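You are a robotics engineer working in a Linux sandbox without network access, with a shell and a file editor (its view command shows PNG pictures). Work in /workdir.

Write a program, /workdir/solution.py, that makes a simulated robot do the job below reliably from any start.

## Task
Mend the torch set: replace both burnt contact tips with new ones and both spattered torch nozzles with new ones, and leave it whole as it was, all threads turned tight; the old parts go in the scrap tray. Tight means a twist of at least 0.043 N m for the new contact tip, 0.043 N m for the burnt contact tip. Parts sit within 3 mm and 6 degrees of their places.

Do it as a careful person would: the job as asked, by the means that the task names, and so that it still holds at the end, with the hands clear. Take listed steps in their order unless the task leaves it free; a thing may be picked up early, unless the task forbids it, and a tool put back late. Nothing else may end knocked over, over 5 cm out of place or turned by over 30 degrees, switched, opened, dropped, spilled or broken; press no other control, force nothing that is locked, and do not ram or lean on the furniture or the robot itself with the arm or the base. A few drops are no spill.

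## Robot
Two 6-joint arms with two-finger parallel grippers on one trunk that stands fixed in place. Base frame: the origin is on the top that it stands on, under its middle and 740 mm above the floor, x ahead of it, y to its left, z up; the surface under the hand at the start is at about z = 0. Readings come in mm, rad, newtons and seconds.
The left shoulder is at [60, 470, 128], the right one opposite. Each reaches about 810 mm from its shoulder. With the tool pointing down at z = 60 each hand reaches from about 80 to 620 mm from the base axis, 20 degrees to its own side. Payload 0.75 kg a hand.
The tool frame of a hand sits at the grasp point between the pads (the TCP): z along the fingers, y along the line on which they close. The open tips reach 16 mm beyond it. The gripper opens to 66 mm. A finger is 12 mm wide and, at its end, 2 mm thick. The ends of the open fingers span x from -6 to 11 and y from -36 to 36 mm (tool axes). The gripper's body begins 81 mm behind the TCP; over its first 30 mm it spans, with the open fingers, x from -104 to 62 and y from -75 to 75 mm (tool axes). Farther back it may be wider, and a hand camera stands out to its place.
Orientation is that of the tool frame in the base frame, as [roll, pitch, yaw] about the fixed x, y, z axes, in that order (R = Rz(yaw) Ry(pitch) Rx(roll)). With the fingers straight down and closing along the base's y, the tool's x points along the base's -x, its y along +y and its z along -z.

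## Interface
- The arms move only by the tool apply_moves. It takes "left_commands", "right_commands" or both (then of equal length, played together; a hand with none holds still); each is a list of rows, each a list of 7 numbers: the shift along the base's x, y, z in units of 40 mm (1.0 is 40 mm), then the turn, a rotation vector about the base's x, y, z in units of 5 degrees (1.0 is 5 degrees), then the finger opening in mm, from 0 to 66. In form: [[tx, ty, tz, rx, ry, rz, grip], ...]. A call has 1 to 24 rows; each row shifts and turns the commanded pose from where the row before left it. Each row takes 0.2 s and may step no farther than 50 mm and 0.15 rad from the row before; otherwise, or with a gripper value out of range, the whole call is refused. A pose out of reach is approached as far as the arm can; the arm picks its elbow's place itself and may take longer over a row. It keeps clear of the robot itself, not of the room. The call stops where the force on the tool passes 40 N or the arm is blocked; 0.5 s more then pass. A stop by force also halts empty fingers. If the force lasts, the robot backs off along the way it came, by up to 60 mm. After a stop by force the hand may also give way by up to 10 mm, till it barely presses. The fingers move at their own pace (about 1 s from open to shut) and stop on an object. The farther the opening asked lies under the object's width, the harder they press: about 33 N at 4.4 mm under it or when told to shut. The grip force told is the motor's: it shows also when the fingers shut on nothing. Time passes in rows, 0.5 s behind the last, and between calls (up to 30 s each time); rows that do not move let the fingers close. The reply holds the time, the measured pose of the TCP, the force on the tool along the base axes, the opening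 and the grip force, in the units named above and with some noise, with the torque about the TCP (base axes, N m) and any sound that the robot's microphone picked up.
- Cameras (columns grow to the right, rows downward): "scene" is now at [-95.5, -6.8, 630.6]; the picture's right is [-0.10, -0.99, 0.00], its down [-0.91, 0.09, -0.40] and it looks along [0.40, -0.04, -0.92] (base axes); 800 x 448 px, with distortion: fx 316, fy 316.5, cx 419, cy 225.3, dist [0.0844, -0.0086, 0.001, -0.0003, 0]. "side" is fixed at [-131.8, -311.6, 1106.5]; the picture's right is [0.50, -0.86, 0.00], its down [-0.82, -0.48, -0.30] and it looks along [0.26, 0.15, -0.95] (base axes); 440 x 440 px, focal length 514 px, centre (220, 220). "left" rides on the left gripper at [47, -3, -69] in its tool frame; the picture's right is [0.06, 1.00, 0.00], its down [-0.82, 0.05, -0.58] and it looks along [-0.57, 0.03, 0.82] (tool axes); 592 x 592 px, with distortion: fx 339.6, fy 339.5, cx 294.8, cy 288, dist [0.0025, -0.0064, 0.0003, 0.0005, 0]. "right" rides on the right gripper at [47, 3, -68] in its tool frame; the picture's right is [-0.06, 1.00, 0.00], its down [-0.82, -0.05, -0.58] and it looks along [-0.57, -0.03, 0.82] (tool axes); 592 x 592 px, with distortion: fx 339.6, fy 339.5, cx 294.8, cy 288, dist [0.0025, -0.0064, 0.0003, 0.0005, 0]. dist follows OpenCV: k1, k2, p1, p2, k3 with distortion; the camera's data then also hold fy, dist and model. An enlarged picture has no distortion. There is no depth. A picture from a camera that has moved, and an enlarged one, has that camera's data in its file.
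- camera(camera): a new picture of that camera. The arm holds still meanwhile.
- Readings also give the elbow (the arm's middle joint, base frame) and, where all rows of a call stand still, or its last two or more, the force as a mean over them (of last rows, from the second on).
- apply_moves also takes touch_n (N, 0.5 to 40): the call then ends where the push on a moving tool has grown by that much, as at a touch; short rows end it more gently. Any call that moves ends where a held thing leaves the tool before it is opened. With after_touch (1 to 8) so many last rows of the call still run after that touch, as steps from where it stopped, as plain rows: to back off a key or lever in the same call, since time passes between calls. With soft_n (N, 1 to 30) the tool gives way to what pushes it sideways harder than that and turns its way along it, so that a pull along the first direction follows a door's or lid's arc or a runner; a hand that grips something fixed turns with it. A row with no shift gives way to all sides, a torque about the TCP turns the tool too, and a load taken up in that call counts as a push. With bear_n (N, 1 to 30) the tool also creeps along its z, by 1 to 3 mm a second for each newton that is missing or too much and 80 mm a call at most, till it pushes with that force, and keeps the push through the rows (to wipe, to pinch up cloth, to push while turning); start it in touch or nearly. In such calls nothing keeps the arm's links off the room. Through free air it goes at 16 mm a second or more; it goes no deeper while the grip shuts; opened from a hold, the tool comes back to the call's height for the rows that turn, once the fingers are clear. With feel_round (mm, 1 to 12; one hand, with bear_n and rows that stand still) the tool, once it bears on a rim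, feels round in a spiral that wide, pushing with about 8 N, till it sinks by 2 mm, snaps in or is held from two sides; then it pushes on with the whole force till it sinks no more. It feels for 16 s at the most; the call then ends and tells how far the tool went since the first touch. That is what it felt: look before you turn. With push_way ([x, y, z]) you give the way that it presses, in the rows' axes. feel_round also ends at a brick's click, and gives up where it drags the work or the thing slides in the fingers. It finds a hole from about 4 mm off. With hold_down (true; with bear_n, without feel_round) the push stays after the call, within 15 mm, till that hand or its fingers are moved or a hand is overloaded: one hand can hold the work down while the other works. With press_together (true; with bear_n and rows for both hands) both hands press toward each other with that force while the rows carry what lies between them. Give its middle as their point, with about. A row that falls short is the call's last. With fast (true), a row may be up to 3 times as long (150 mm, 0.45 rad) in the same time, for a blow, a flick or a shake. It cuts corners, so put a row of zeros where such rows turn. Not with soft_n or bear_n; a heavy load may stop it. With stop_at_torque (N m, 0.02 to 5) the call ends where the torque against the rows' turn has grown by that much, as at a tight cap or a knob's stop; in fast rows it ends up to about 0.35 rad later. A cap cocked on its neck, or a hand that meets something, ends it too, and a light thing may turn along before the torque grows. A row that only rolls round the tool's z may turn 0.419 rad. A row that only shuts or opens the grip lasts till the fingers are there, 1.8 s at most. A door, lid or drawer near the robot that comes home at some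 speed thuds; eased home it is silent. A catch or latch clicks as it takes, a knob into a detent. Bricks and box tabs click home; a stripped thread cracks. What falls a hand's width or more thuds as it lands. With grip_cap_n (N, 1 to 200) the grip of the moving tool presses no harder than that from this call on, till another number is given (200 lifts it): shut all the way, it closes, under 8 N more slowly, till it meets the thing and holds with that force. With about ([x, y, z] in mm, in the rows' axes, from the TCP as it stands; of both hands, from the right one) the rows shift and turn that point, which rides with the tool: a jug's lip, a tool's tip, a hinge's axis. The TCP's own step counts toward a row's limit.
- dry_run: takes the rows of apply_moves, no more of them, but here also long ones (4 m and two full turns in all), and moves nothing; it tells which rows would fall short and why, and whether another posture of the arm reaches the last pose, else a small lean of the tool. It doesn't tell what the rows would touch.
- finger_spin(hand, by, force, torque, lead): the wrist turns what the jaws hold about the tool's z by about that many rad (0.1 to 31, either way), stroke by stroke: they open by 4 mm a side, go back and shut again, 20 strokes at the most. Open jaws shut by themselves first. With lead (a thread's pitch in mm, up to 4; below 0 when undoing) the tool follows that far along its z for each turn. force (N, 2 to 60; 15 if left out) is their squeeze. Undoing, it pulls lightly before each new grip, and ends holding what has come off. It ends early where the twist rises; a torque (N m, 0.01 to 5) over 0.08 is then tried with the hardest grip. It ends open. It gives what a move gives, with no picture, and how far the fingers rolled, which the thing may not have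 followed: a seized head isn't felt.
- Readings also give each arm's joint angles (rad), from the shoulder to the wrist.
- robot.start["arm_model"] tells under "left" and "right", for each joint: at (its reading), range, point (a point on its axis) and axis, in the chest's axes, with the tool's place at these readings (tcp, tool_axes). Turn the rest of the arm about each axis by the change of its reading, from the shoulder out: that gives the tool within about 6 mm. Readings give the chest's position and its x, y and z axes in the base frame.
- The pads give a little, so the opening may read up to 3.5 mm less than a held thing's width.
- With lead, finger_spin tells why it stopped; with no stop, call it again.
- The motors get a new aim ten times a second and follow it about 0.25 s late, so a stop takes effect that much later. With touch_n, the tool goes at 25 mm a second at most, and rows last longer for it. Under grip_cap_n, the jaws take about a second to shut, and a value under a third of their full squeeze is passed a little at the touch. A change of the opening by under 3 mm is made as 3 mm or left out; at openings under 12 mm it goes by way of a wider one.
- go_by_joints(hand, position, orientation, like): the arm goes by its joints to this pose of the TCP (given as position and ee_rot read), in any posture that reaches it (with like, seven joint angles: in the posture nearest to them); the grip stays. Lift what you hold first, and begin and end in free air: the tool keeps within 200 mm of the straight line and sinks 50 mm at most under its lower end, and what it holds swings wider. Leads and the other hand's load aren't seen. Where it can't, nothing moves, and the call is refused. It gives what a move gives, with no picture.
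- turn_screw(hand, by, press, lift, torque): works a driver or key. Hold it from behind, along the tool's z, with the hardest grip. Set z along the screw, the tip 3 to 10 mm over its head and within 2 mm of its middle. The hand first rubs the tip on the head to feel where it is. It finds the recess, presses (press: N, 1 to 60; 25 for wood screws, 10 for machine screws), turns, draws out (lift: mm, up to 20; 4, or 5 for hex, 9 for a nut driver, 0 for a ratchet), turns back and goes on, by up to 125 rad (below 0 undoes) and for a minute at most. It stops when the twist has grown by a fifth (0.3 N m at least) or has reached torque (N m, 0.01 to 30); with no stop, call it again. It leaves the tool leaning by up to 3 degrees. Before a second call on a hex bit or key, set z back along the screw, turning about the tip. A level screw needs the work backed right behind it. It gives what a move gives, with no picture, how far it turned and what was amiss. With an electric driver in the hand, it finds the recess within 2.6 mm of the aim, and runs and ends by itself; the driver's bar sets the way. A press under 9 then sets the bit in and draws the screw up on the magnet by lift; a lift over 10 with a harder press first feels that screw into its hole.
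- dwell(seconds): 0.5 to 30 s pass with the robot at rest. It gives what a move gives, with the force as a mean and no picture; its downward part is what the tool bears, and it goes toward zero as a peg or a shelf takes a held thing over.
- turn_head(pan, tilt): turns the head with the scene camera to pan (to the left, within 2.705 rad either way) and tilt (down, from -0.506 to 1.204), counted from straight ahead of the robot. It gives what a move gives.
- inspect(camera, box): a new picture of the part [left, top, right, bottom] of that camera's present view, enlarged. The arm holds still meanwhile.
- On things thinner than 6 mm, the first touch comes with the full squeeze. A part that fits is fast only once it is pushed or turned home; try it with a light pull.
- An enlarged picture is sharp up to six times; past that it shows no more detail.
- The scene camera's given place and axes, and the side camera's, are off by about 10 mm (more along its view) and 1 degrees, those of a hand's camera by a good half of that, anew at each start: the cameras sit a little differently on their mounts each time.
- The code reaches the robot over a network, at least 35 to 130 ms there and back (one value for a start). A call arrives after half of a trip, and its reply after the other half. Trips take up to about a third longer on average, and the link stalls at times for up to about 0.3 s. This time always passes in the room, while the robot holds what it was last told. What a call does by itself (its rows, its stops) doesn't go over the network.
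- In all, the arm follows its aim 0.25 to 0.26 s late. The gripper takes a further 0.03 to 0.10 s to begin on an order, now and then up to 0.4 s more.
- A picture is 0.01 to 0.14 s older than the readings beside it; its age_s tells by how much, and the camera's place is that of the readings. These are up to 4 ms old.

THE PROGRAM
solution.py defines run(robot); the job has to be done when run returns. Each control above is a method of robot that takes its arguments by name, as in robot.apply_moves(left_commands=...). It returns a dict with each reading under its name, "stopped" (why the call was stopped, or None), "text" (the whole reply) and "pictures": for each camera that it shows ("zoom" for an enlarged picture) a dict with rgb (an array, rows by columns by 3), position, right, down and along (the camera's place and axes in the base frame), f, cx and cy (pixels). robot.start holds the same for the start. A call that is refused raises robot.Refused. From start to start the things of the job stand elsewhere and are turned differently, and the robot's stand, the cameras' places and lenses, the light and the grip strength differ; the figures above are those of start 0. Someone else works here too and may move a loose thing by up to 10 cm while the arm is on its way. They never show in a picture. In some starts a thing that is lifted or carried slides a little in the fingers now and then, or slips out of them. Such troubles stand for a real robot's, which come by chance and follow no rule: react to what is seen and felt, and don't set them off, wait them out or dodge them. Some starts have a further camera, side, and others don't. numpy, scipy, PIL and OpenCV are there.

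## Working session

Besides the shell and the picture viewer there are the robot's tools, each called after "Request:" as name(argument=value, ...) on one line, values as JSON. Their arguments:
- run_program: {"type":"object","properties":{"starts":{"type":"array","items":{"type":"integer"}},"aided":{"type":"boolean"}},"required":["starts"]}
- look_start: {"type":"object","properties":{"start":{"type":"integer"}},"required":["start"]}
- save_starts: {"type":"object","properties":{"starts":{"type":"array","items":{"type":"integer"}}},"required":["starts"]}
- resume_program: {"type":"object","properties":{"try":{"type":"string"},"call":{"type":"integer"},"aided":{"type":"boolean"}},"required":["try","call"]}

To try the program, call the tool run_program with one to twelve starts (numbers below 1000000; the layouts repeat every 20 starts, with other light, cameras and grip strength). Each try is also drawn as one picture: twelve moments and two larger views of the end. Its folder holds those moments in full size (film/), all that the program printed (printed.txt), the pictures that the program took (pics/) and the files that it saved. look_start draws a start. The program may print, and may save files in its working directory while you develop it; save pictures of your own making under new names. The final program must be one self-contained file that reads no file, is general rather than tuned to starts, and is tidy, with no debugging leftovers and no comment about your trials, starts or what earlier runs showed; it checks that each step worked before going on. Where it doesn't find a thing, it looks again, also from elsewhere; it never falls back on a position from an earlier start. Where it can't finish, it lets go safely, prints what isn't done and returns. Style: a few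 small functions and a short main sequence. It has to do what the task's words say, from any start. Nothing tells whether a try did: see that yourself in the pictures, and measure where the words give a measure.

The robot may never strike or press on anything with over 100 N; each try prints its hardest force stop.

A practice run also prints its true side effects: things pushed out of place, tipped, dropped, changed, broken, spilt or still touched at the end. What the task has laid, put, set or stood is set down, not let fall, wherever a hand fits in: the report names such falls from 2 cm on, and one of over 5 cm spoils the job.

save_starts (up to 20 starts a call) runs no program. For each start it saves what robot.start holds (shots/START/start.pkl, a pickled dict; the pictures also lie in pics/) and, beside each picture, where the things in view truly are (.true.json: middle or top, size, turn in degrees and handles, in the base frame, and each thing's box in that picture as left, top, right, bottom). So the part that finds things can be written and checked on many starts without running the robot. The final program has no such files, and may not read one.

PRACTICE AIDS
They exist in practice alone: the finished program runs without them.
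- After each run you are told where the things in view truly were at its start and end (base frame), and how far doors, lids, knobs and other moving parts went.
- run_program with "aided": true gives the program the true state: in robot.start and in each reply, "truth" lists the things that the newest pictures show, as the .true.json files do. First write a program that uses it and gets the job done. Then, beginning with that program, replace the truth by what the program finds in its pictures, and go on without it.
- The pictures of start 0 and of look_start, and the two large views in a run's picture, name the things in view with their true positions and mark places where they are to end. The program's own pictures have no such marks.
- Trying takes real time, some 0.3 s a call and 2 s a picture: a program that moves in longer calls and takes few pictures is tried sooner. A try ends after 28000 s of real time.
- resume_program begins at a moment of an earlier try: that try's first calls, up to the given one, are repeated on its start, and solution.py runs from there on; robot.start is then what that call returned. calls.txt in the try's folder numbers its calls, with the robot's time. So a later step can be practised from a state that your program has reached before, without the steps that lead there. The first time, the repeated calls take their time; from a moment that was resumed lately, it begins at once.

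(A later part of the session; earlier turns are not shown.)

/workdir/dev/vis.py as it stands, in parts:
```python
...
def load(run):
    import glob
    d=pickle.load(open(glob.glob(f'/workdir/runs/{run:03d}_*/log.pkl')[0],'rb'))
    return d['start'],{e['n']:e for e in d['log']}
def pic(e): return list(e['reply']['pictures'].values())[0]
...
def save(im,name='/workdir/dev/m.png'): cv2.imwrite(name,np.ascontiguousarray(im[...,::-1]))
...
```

View /workdir/dev/m.png

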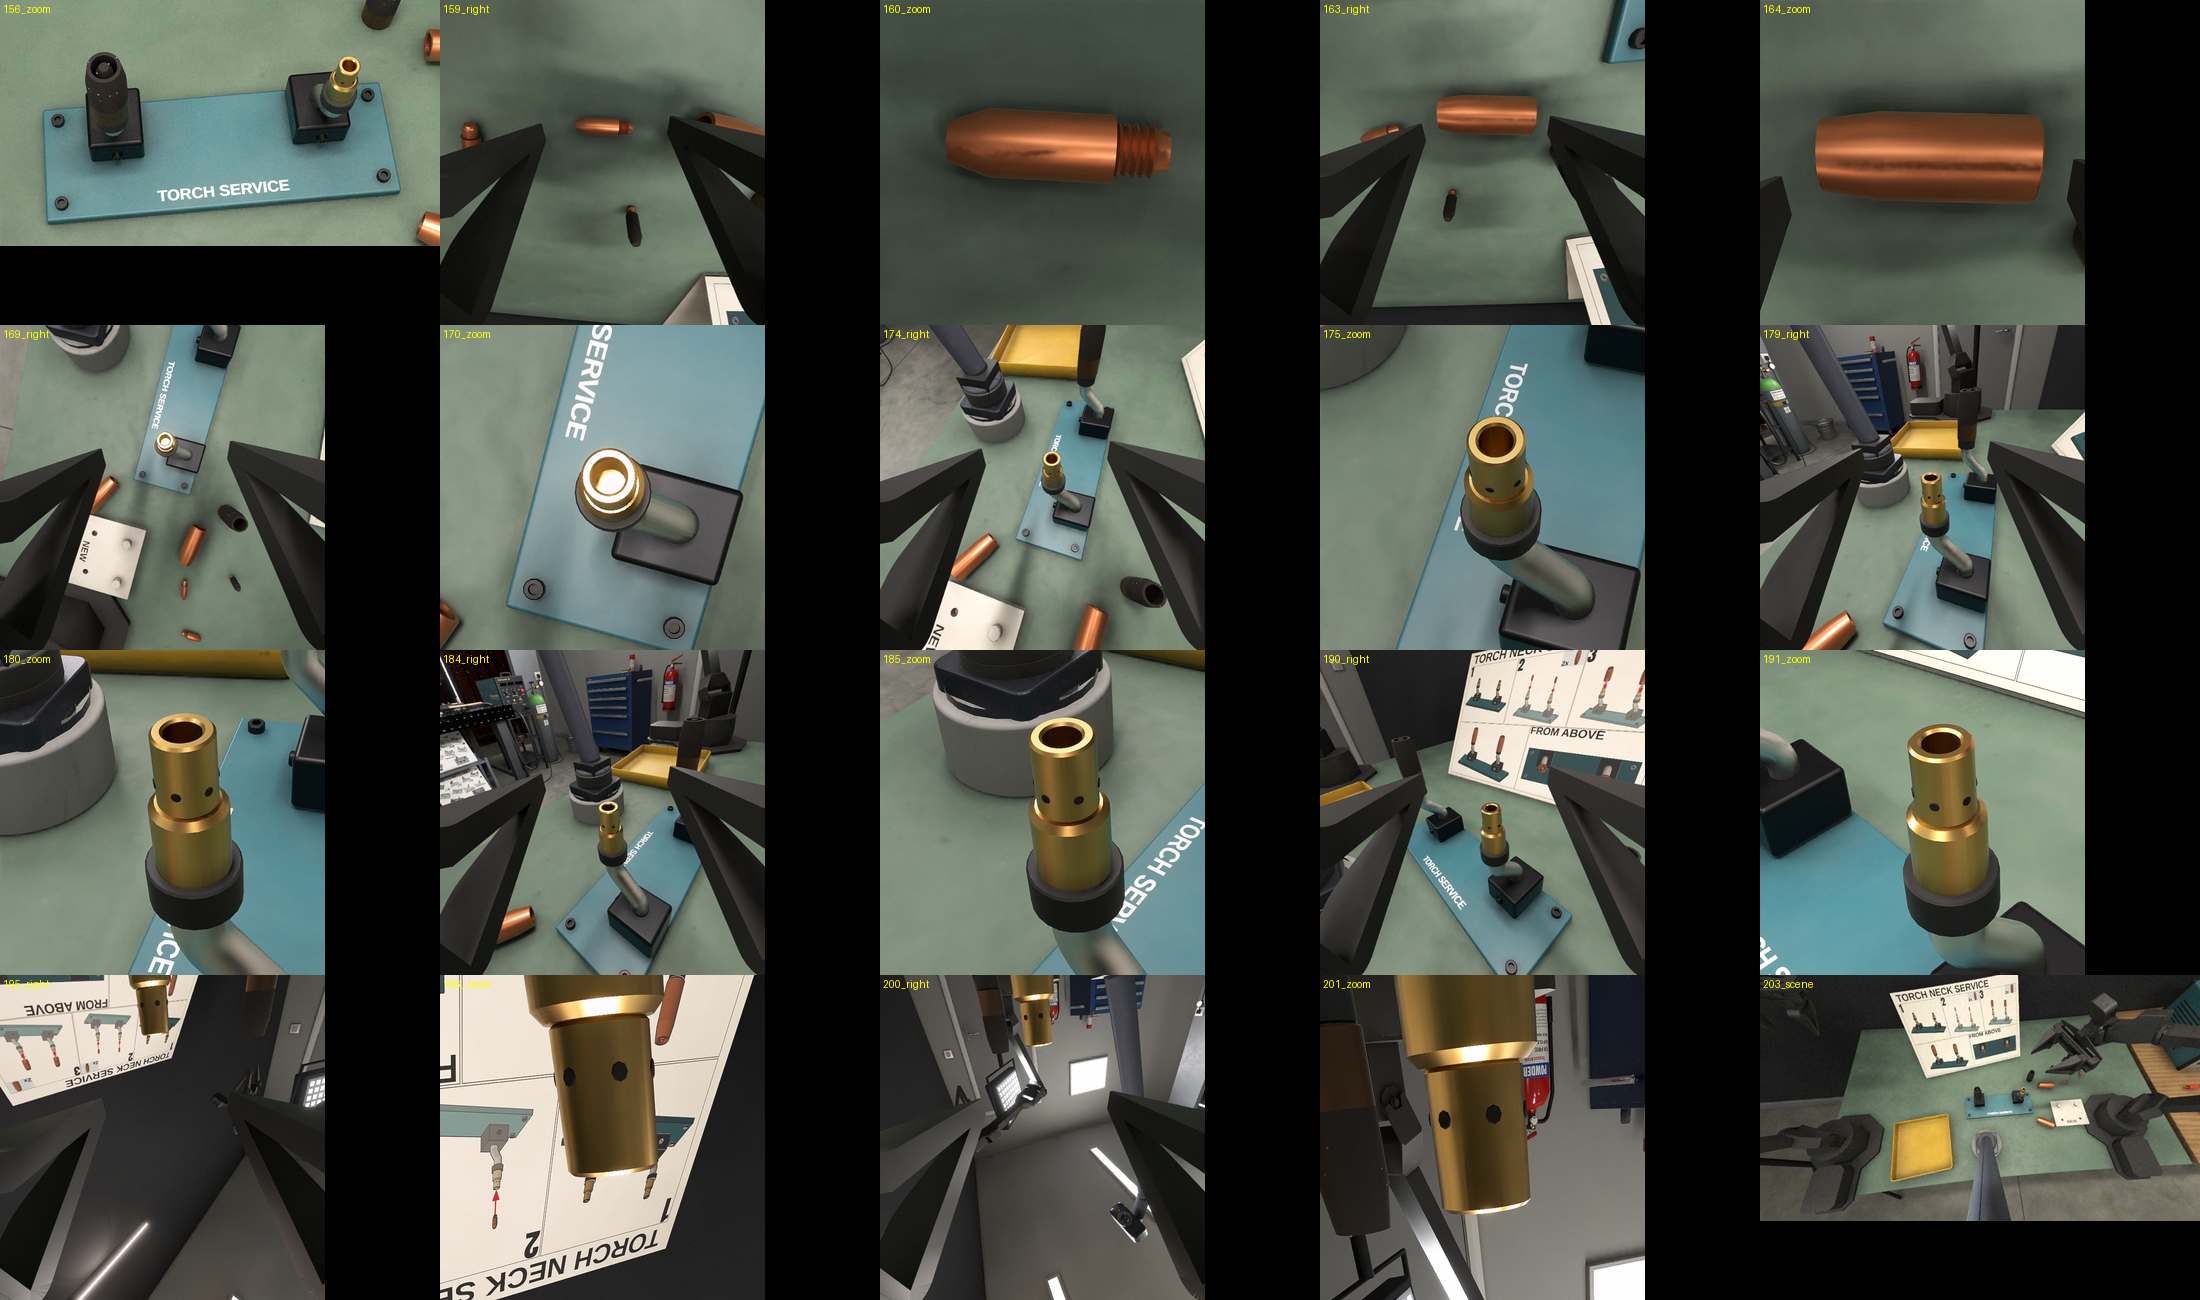

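```bash
cd /workdir/dev; cat > t4.py <<'E'
from vis import *
s,L=load(10)
Z=[e for e in L.values() if e['name']=='inspect']
print([(e['n'],round(pic(e)['f'])) for e in Z])
def grid(im,x0,y0,x1,y1,k):
    c=cv2.resize(im[y0:y1,x0:x1],None,fx=k,fy=k,interpolation=cv2.INTER_CUBIC)
    c=(255*(c/255.)**0.7).astype(np.uint8)
    for x in range(-(-x0//50)*50,x1,50): cv2.line(c,(int((x-x0+.5)*k),0),(int((x-x0+.5)*k),8),(255,255,255)); cv2.putText(c,str(x),(int((x-x0)*k)+2,20),0,.4,(255,255,0))
    for y in range(-(-y0//50)*50,y1,50): cv2.line(c,(0,int((y-y0+.5)*k)),(8,int((y-y0+.5)*k)),(255,255,255)); cv2.putText(c,str(y),(10,int((y-y0)*k)+4),0,.4,(255,255,0))
    return c
a=grid(pic(Z[1])['rgb'],100,180,560,360,1.6); b=grid(pic(Z[2])['rgb'],80,180,540,390,1.6)
c=grid(pic(Z[5])['rgb'],240,100,470,560,1.4); d=grid(pic(Z[8])['rgb'],150,0,450,400,1.4)
M=np.zeros((650,1500,3),np.uint8)
M[:a.shape[0],:a.shape[1]]=a; M[300:300+b.shape[0],:b.shape[1]]=b; M[:c.shape[0],745:745+c.shape[1]]=c; M[:d.shape[0],1075:1075+d.shape[1]]=d
save(M)
E
python3 t4.py
```

```text
[(8, 1670), (12, 1340), (16, 772), (21, 1116), (26, 1116), (31, 1117), (36, 1116), (41, 1116), (46, 1111), (51, 1111)]
```

View /workdir/dev/m.png

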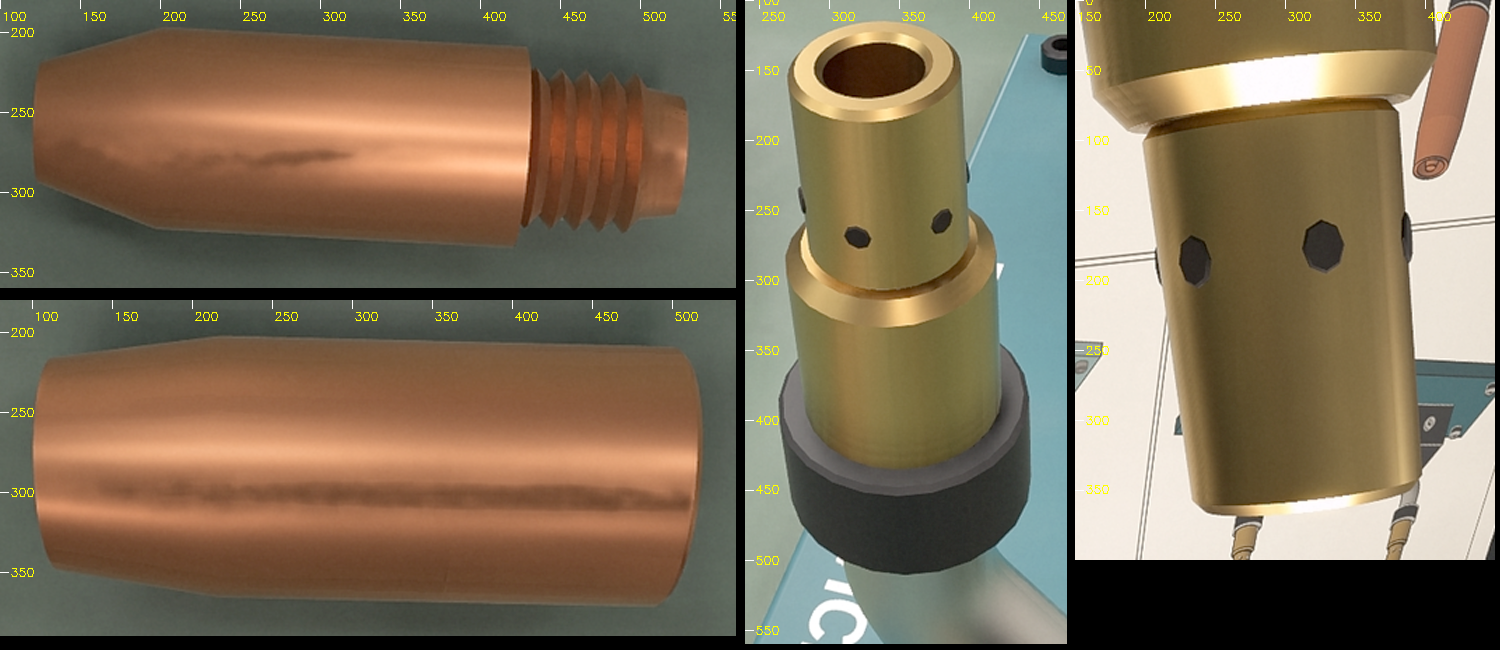

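```bash
cd /workdir; ls; ls dev runs shots/0 shots/0/pics; cat dev/kin.py; cat dev/lib.py
```

```text
dev
pics
runs
shots
solution.py
start0
dev:
__pycache__
edge.py
kin.py
lib.py
list.py
m.png
m0.png
m1.png
m2.png
m3.png
mont.py
t1.py
t2.py
t3.py
t4.py
vis.py

runs:
002_start0
003_start0
004_start0
005_start0
006_start0
007_start0
008_start0
009_start0
010_start0

shots/0:
pics
start.pkl

shots/0/pics:
000_left.json
000_left.png
000_left.true.json
000_right.json
000_right.png
000_right.true.json
000_scene.json
000_scene.png
000_scene.true.json
000_side.json
000_side.png
000_side.true.json
import numpy as np
from scipy.spatial.transform import Rotation as Rot
SIDE={'left':-1,'right':1}
UP,FORE,HAND,KINK=305.85,300.0,199.7,0.1959
TOOL0=np.array([[0,0,1],[0,1,0],[-1,0,0.]])
def rx(a): return Rot.from_rotvec(np.multiply.outer(a,[1,0,0])).as_matrix()
def ry(a): return Rot.from_rotvec(np.multiply.outer(a,[0,1,0])).as_matrix()
def rz(a): return Rot.from_rotvec(np.multiply.outer(a,[0,0,1])).as_matrix()
def shoulder(h): return np.array([60,-470*SIDE[h],128.])
def fk(h,q,full=False):
    s=SIDE[h]; q=np.asarray(q,float)
    A=rz(s*q[...,0]); B=A@ry(q[...,1]+KINK); C=A@ry(q[...,1]+q[...,2]-np.pi/2)
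    e=shoulder(h)+UP*B[...,2]; w=e+FORE*C[...,0]
    D=C@rx(s*q[...,3]); E=D@ry(q[...,4]); R=E@rx(s*q[...,5])@TOOL0
    p=w+HAND*R[...,2]
    if full: return p,R,e,w,A,C,D
    return p,R
def ik(h,p,R,flip=1):
    s=SIDE[h]; w=p-HAND*R[...,2]-shoulder(h)
    yaw=np.arctan2(w[...,1],w[...,0]); r=np.hypot(w[...,0],w[...,1]); d=np.linalg.norm(w,axis=-1)
    with np.errstate(invalid='ignore'):
        a=np.arccos((UP**2+d*d-FORE**2)/(2*UP*d)); b=np.arccos((FORE**2+d*d-UP**2)/(2*FORE*d))
    el=np.arctan2(w[...,2],r); q2=np.pi/2-el-a-KINK; pitch=b-el
    M=np.swapaxes(rz(yaw)@ry(np.nan_to_num(pitch)),-1,-2)@R@TOOL0.T
    q5=flip*np.arccos(np.clip(M[...,0,0],-1,1))
    q4=np.arctan2(flip*M[...,1,0],-flip*M[...,2,0]); q6=np.arctan2(flip*M[...,0,1],flip*M[...,0,2])
    return np.stack([s*yaw,q2,pitch-q2+np.pi/2,s*q4,q5,s*q6],-1)
def joints(st,h): return np.delete(np.array(st[h+'_joint angles'],float),2)
import numpy as np, pickle, time
from scipy.spatial.transform import Rotation as Rot
np.set_printoptions(precision=2,suppress=True,linewidth=200)
def unit(v):
    v=np.asarray(v,float); return v/np.linalg.norm(v)
def frame(z,x):
    z=unit(z); x=np.asarray(x,float); x=unit(x-z*(x@z)); return np.c_[x,np.cross(z,x),z]
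def down(yaw_deg):
    "tool x (camera side) points to azimuth yaw"
    a=np.radians(yaw_deg); return frame([0,0,-1],[np.cos(a),np.sin(a),0])
class Bot:
    def __init__(s,robot):
        s.r=robot; s.last=robot.start; s.log=[]; s.n=0
        s.cmd={h:s.pose(h) for h in('left','right')}
        s.grip={h:min(66,s.last[h+'_width']) for h in('left','right')}
    def pose(s,h):
        return np.array(s.last[h+'_position'],float),Rot.from_euler('xyz',s.last[h+'_ee_rot']).as_matrix()
    def call(s,name,**k):
        r=getattr(s.r,name)(**k); s.n+=1
        if 'left_position' in r: s.last=r
        s.log.append(dict(n=s.n,name=name,args=k,reply=r,state={a:b for a,b in s.last.items() if a not in('pictures','text')},cmd={h:(v[0].copy(),v[1].copy()) for h,v in s.cmd.items()}))
        return r
    def show(s,h,tag=''):
        p,R=s.pose(h); c,C=s.cmd[h]; L=s.last
        print(s.n,tag,'t',L['time'],'p',p,'err',p-c,'rot',np.degrees(Rot.from_matrix(R@C.T).as_rotvec()),'F',L[h+'_contact_force'],'T',L[h+'_ft_torque'],'w',L[h+'_width'],L[h+'_gripper_force'],L['stopped'] or '')
    def extra(s,r):
        keys=('time:','left_','right_','chest','head pan')
        return ' | '.join(l for l in r['text'].split('\n') if not l.startswith(keys))
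    def go(s,h,p=None,R=None,grip=None,step=30,turn=0.13,hold=0,**k):
        c,C=s.cmd[h]
        p=c if p is None else np.array(p,float); R=C if R is None else R
        if grip is not None: s.grip[h]=grip
        rv=Rot.from_matrix(R@C.T).as_rotvec()
        n=int(max(1,np.ceil(np.linalg.norm(p-c)/step),np.ceil(np.linalg.norm(rv)/turn)))
        rows=[[*((p-c)/n/40),*(np.degrees(rv)/n/5),s.grip[h]]]*n+[[0]*6+[s.grip[h]]]*hold
        s.cmd[h]=(p,R)
        for i in range(0,len(rows),24):
            r=s.call('apply_moves',**{h+'_commands':[[float(x) for x in w] for w in rows[i:i+24]]},**k)
            if r['stopped']:
                s.cmd[h]=s.pose(h); break
        return r
    def by(s,h,d,**k): return s.go(h,s.cmd[h][0]+d,**k)
    def joints(s,h,p,R,**k):
        s.cmd[h]=(np.array(p,float),R)
        return s.call('go_by_joints',hand=h,position=[float(x) for x in p],orientation=[float(x) for x in Rot.from_matrix(R).as_euler('xyz')],**k)
    def cam(s,c): return s.call('camera',camera=c)
    def zoom(s,c,box): return s.call('inspect',camera=c,box=[int(b) for b in box])
    def truth(s,r,word=''):
        for t in r.get('truth',[]):
            if word in t['name'] and 'centre' in t and ('tip' in t['name'] or 'nozzle' in t['name']): print('    ',t['name'],t['centre'],t['yaw'],t['tilt'],t['foot_top_z'])
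    def save(s): pickle.dump(dict(log=s.log,start=s.r.start),open('log.pkl','wb'))
def boxat(p,X,half):
    R=np.c_[p['right'],p['down'],p['along']]; q=(np.asarray(X,float)-p['position'])@R
    u=q[:2]/q[2]*p['f']+[p['cx'],p['cy']]
    h,w=p['rgb'].shape[:2]; u=np.clip(u,half,[w-half,h-half])
    return [u[0]-half,u[1]-half,u[0]+half,u[1]+half]
def settle(b,h,p,R,n=4,tol=0.6):
    for i in range(n):
        m,M=b.pose(h); c,C=b.cmd[h]
        e=np.array(p)-m; w=Rot.from_matrix(R@M.T).as_rotvec()
        if np.linalg.norm(e)<tol and np.linalg.norm(w)<0.008: break
        b.go(h,c+e,Rot.from_rotvec(w).as_matrix()@C,hold=1)
    b.show(h,'settled')
def brief(b,r,word):
    return [(t['centre'],t['yaw'],t['tilt']) for t in r.get('truth',[]) if word in t['name']]
from kin import *
LIM=np.array([[-3.05,3.05],[-1.81,1.22],[0.04,3.10],[-3.05,3.05],[-1.83,2.19],[-3.05,3.05]])
def aim(az,pitch,roll=0):
    "tool z at azimuth az, pitch below level; roll 0: camera on top"
    a,p=np.radians([az,pitch]); z=np.array([np.cos(a)*np.cos(p),np.sin(a)*np.cos(p),-np.sin(p)])
    x=np.array([np.cos(a)*np.sin(p),np.sin(a)*np.sin(p),np.cos(p)])
    return frame(z,x)@Rot.from_rotvec([0,0,np.radians(roll)]).as_matrix()
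def jgo(b,h,p,R,flip=None):
    q0=joints(b.last,h); qs=[ik(h,np.array(p,float),R,f) for f in ((1,-1) if flip is None else (flip,))]
    qs=[q for q in qs if np.all((q>LIM[:,0])&(q<LIM[:,1]))]
    if not qs: print('no ik',p); return False
    q=min(qs,key=lambda q:abs(q-q0).sum())
    try: r=b.joints(h,p,R,like=[float(x) for x in np.insert(q,2,0)])
    except b.r.Refused as e: print('refused',e); return False
    print(b.n,r['time'],'q',q,'dq',(joints(r,h)-q)*1000,b.extra(r).split('|')[1:] ,r['stopped'])
    return True
```

```bash
cd /workdir; cat dev/vis.py; cat dev/edge.py; cat dev/list.py; cat dev/mont.py; cat solution.py
```

```text
import numpy as np, pickle, cv2
from scipy.spatial.transform import Rotation as Rot
from scipy.optimize import least_squares
np.set_printoptions(precision=2,suppress=True,linewidth=200)
def load(run):
    import glob
    d=pickle.load(open(glob.glob(f'/workdir/runs/{run:03d}_*/log.pkl')[0],'rb'))
    return d['start'],{e['n']:e for e in d['log']}
def pic(e): return list(e['reply']['pictures'].values())[0]
def campose(p):
    U,_,V=np.linalg.svd(np.c_[p['right'],p['down'],p['along']]); return np.array(p['position']),U@V
def toolpose(st,h): return np.array(st[h+'_position']),Rot.from_euler('xyz',st[h+'_ee_rot']).as_matrix()
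def K(p): return np.array([[p['f'],0,p['cx']],[0,p.get('fy',p['f']),p['cy']],[0,0,1.]])
def undist(p):
    return cv2.undistort(p['rgb'],K(p),np.array(p['dist'],float)) if 'dist' in p else p['rgb']
def proj(p,X,pose=None):
    c,R=pose or campose(p); q=(np.asarray(X,float)-c)@R; return q[...,:2]/q[...,2:]*[p['f'],p.get('fy',p['f'])]+[p['cx'],p['cy']]
def ray(p,uv,pose=None):
    c,R=pose or campose(p); uv=np.asarray(uv,float); q=(uv-[p['cx'],p['cy']])/[p['f'],p.get('fy',p['f'])]
    return np.concatenate([q,np.ones(q.shape[:-1]+(1,))],-1)@R.T
def onz(p,uv,z,pose=None):
    c,R=pose or campose(p); d=ray(p,uv,pose); return c+d*((z-c[2])/d[...,2:])
def save(im,name='/workdir/dev/m.png'): cv2.imwrite(name,np.ascontiguousarray(im[...,::-1]))
def tile(ims,cols):
    h=max(i.shape[0] for i in ims);w=max(i.shape[1] for i in ims); rows=-(-len(ims)//cols)
    M=np.zeros((h*rows,w*cols,3),np.uint8)
    for k,i in enumerate(ims):
        if i.ndim==2: i=np.dstack([i]*3)
        M[h*(k//cols):h*(k//cols)+i.shape[0],w*(k%cols):w*(k%cols)+i.shape[1]]=i
    return M
from vis import *
from scipy.ndimage import map_coordinates, gaussian_filter1d
def chroma(rgb,s=0.8):
    f=cv2.GaussianBlur(rgb.astype(np.float32),(0,0),s)+4
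    return f/f.sum(2,keepdims=True)
def snap(feat,uv,n,reach,ok=None):
    t=np.arange(-reach-3,reach+3.01,0.5)
    pts=uv[:,None]+t[None,:,None]*n[:,None]
    v=map_coordinates(feat,[pts[...,1],pts[...,0]],order=1,cval=np.nan)
    g=-gaussian_filter1d(v,2,axis=1,order=1)*2
    g=np.nan_to_num(g)[:,5:-5]; t=t[5:-5]
    k=np.clip(g.argmax(1),1,g.shape[1]-2); i=np.arange(len(k))
    a,b,c=g[i,k-1],g[i,k],g[i,k+1]
    off=t[k]+0.5*np.clip(0.5*(a-c)/np.minimum(a-2*b+c,-1e-9),-1,1)
    return off,b
def box_outline(lo,hi,c,step=6):
    "silhouette samples of an axis-aligned box seen from c: fractions, tangents"
    P=[];T=[]
    for ax in range(3):
        a,b=[k for k in range(3) if k!=ax]
        for sa in (0,1):
            for sb in (0,1):
                va=(c[a]>hi[a]) if sa else (c[a]<lo[a]); vb=(c[b]>hi[b]) if sb else (c[b]<lo[b])
                if va!=vb:
                    n=max(1,int((hi[ax]-lo[ax])/step))
                    for u in (np.arange(n)+.5)/n:
                        f=np.zeros(3); f[ax]=u; f[a]=sa; f[b]=sb; P.append(f); T.append(np.eye(3)[ax])
    return np.array(P),np.array(T)
import json,pickle,glob
for s in range(20):
    d=pickle.load(open(f'shots/{s}/start.pkl','rb'))
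    things={}
    for f in glob.glob(f'shots/{s}/pics/*.true.json'):
        for t in json.load(open(f))['things']:
            things[(t['name'],tuple(t.get('centre',t.get('top'))))]=t
    print('---',s,list(d['pictures']),d['left_position'],d['right_position'],d['head pan, tilt'],d['pictures']['scene']['position'],d['chest position'])
    for k,t in sorted(things.items()):
        print('   ',k[0],k[1],t['size'],t['yaw'],t.get('tilt'))
import sys
from PIL import Image, ImageDraw
def mont(files,out,cols=2,scale=1.0,crop=None):
    ims=[Image.open(f).convert('RGB') for f in files]
    if crop: ims=[i.crop(crop) for i in ims]
    ims=[i.resize((int(i.width*scale),int(i.height*scale)),Image.LANCZOS) for i in ims]
    w=max(i.width for i in ims);h=max(i.height for i in ims)
    rows=(len(ims)+cols-1)//cols
    M=Image.new('RGB',(w*cols,h*rows))
    for k,(i,f) in enumerate(zip(ims,files)):
        ImageDraw.Draw(i).text((3,3),f.split('/')[-1][:-4],fill=(255,255,0))
        M.paste(i,(w*(k%cols),h*(k//cols)))
    M.save(out)
if __name__=='__main__':
    mont(sys.argv[3:],'/workdir/dev/m.png',int(sys.argv[1]),float(sys.argv[2]))
import sys; sys.path.insert(0,'/workdir/dev')
from lib import *
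def run(robot):
  b=Bot(robot)
  try:
    h='right'; N=np.array([147,-135,0.]); b.grip[h]=0
    b.go('left',[240,330,300]); jgo(b,'left',[250,400,330],down(180))
    b.by(h,[0,0,40]); b.go(h,[300,-300,200]); b.by(h,[0,0,-195],touch_n=6); b.go(h,grip=66); b.by(h,[0,0,200])
    b.zoom('scene',[365,185,505,270])
    def view(X,half=60):
        P=b.cam(h)['pictures'][h]; b.zoom(h,boxat(P,X,half))
    jgo(b,h,[232,-341,100],down(200)); b.go(h,[232,-341,30]); view([232,-341,5],75)
    b.go(h,[220,-262,130]); b.go(h,[220,-262,55],down(180)); view([220,-262,13],130)
    b.by(h,[0,0,200])
    for az,pitch,roll,dist in ((110,60,0,50),(110,30,0,40),(110,0,0,30),(130,0,0,30),(50,0,0,30),(50,0,180,30),(110,0,180,30)):
        R=aim(az,pitch,roll); p=N+[0,0,165 if roll==0 else 175]-R[:,2]*dist
        if jgo(b,h,p+[0,0,120],R):
            b.go(h,p); b.show(h); view(N+[0,0,125],90); b.go(h,p+[0,0,120])
    b.cam('scene')
  finally: b.save()
```

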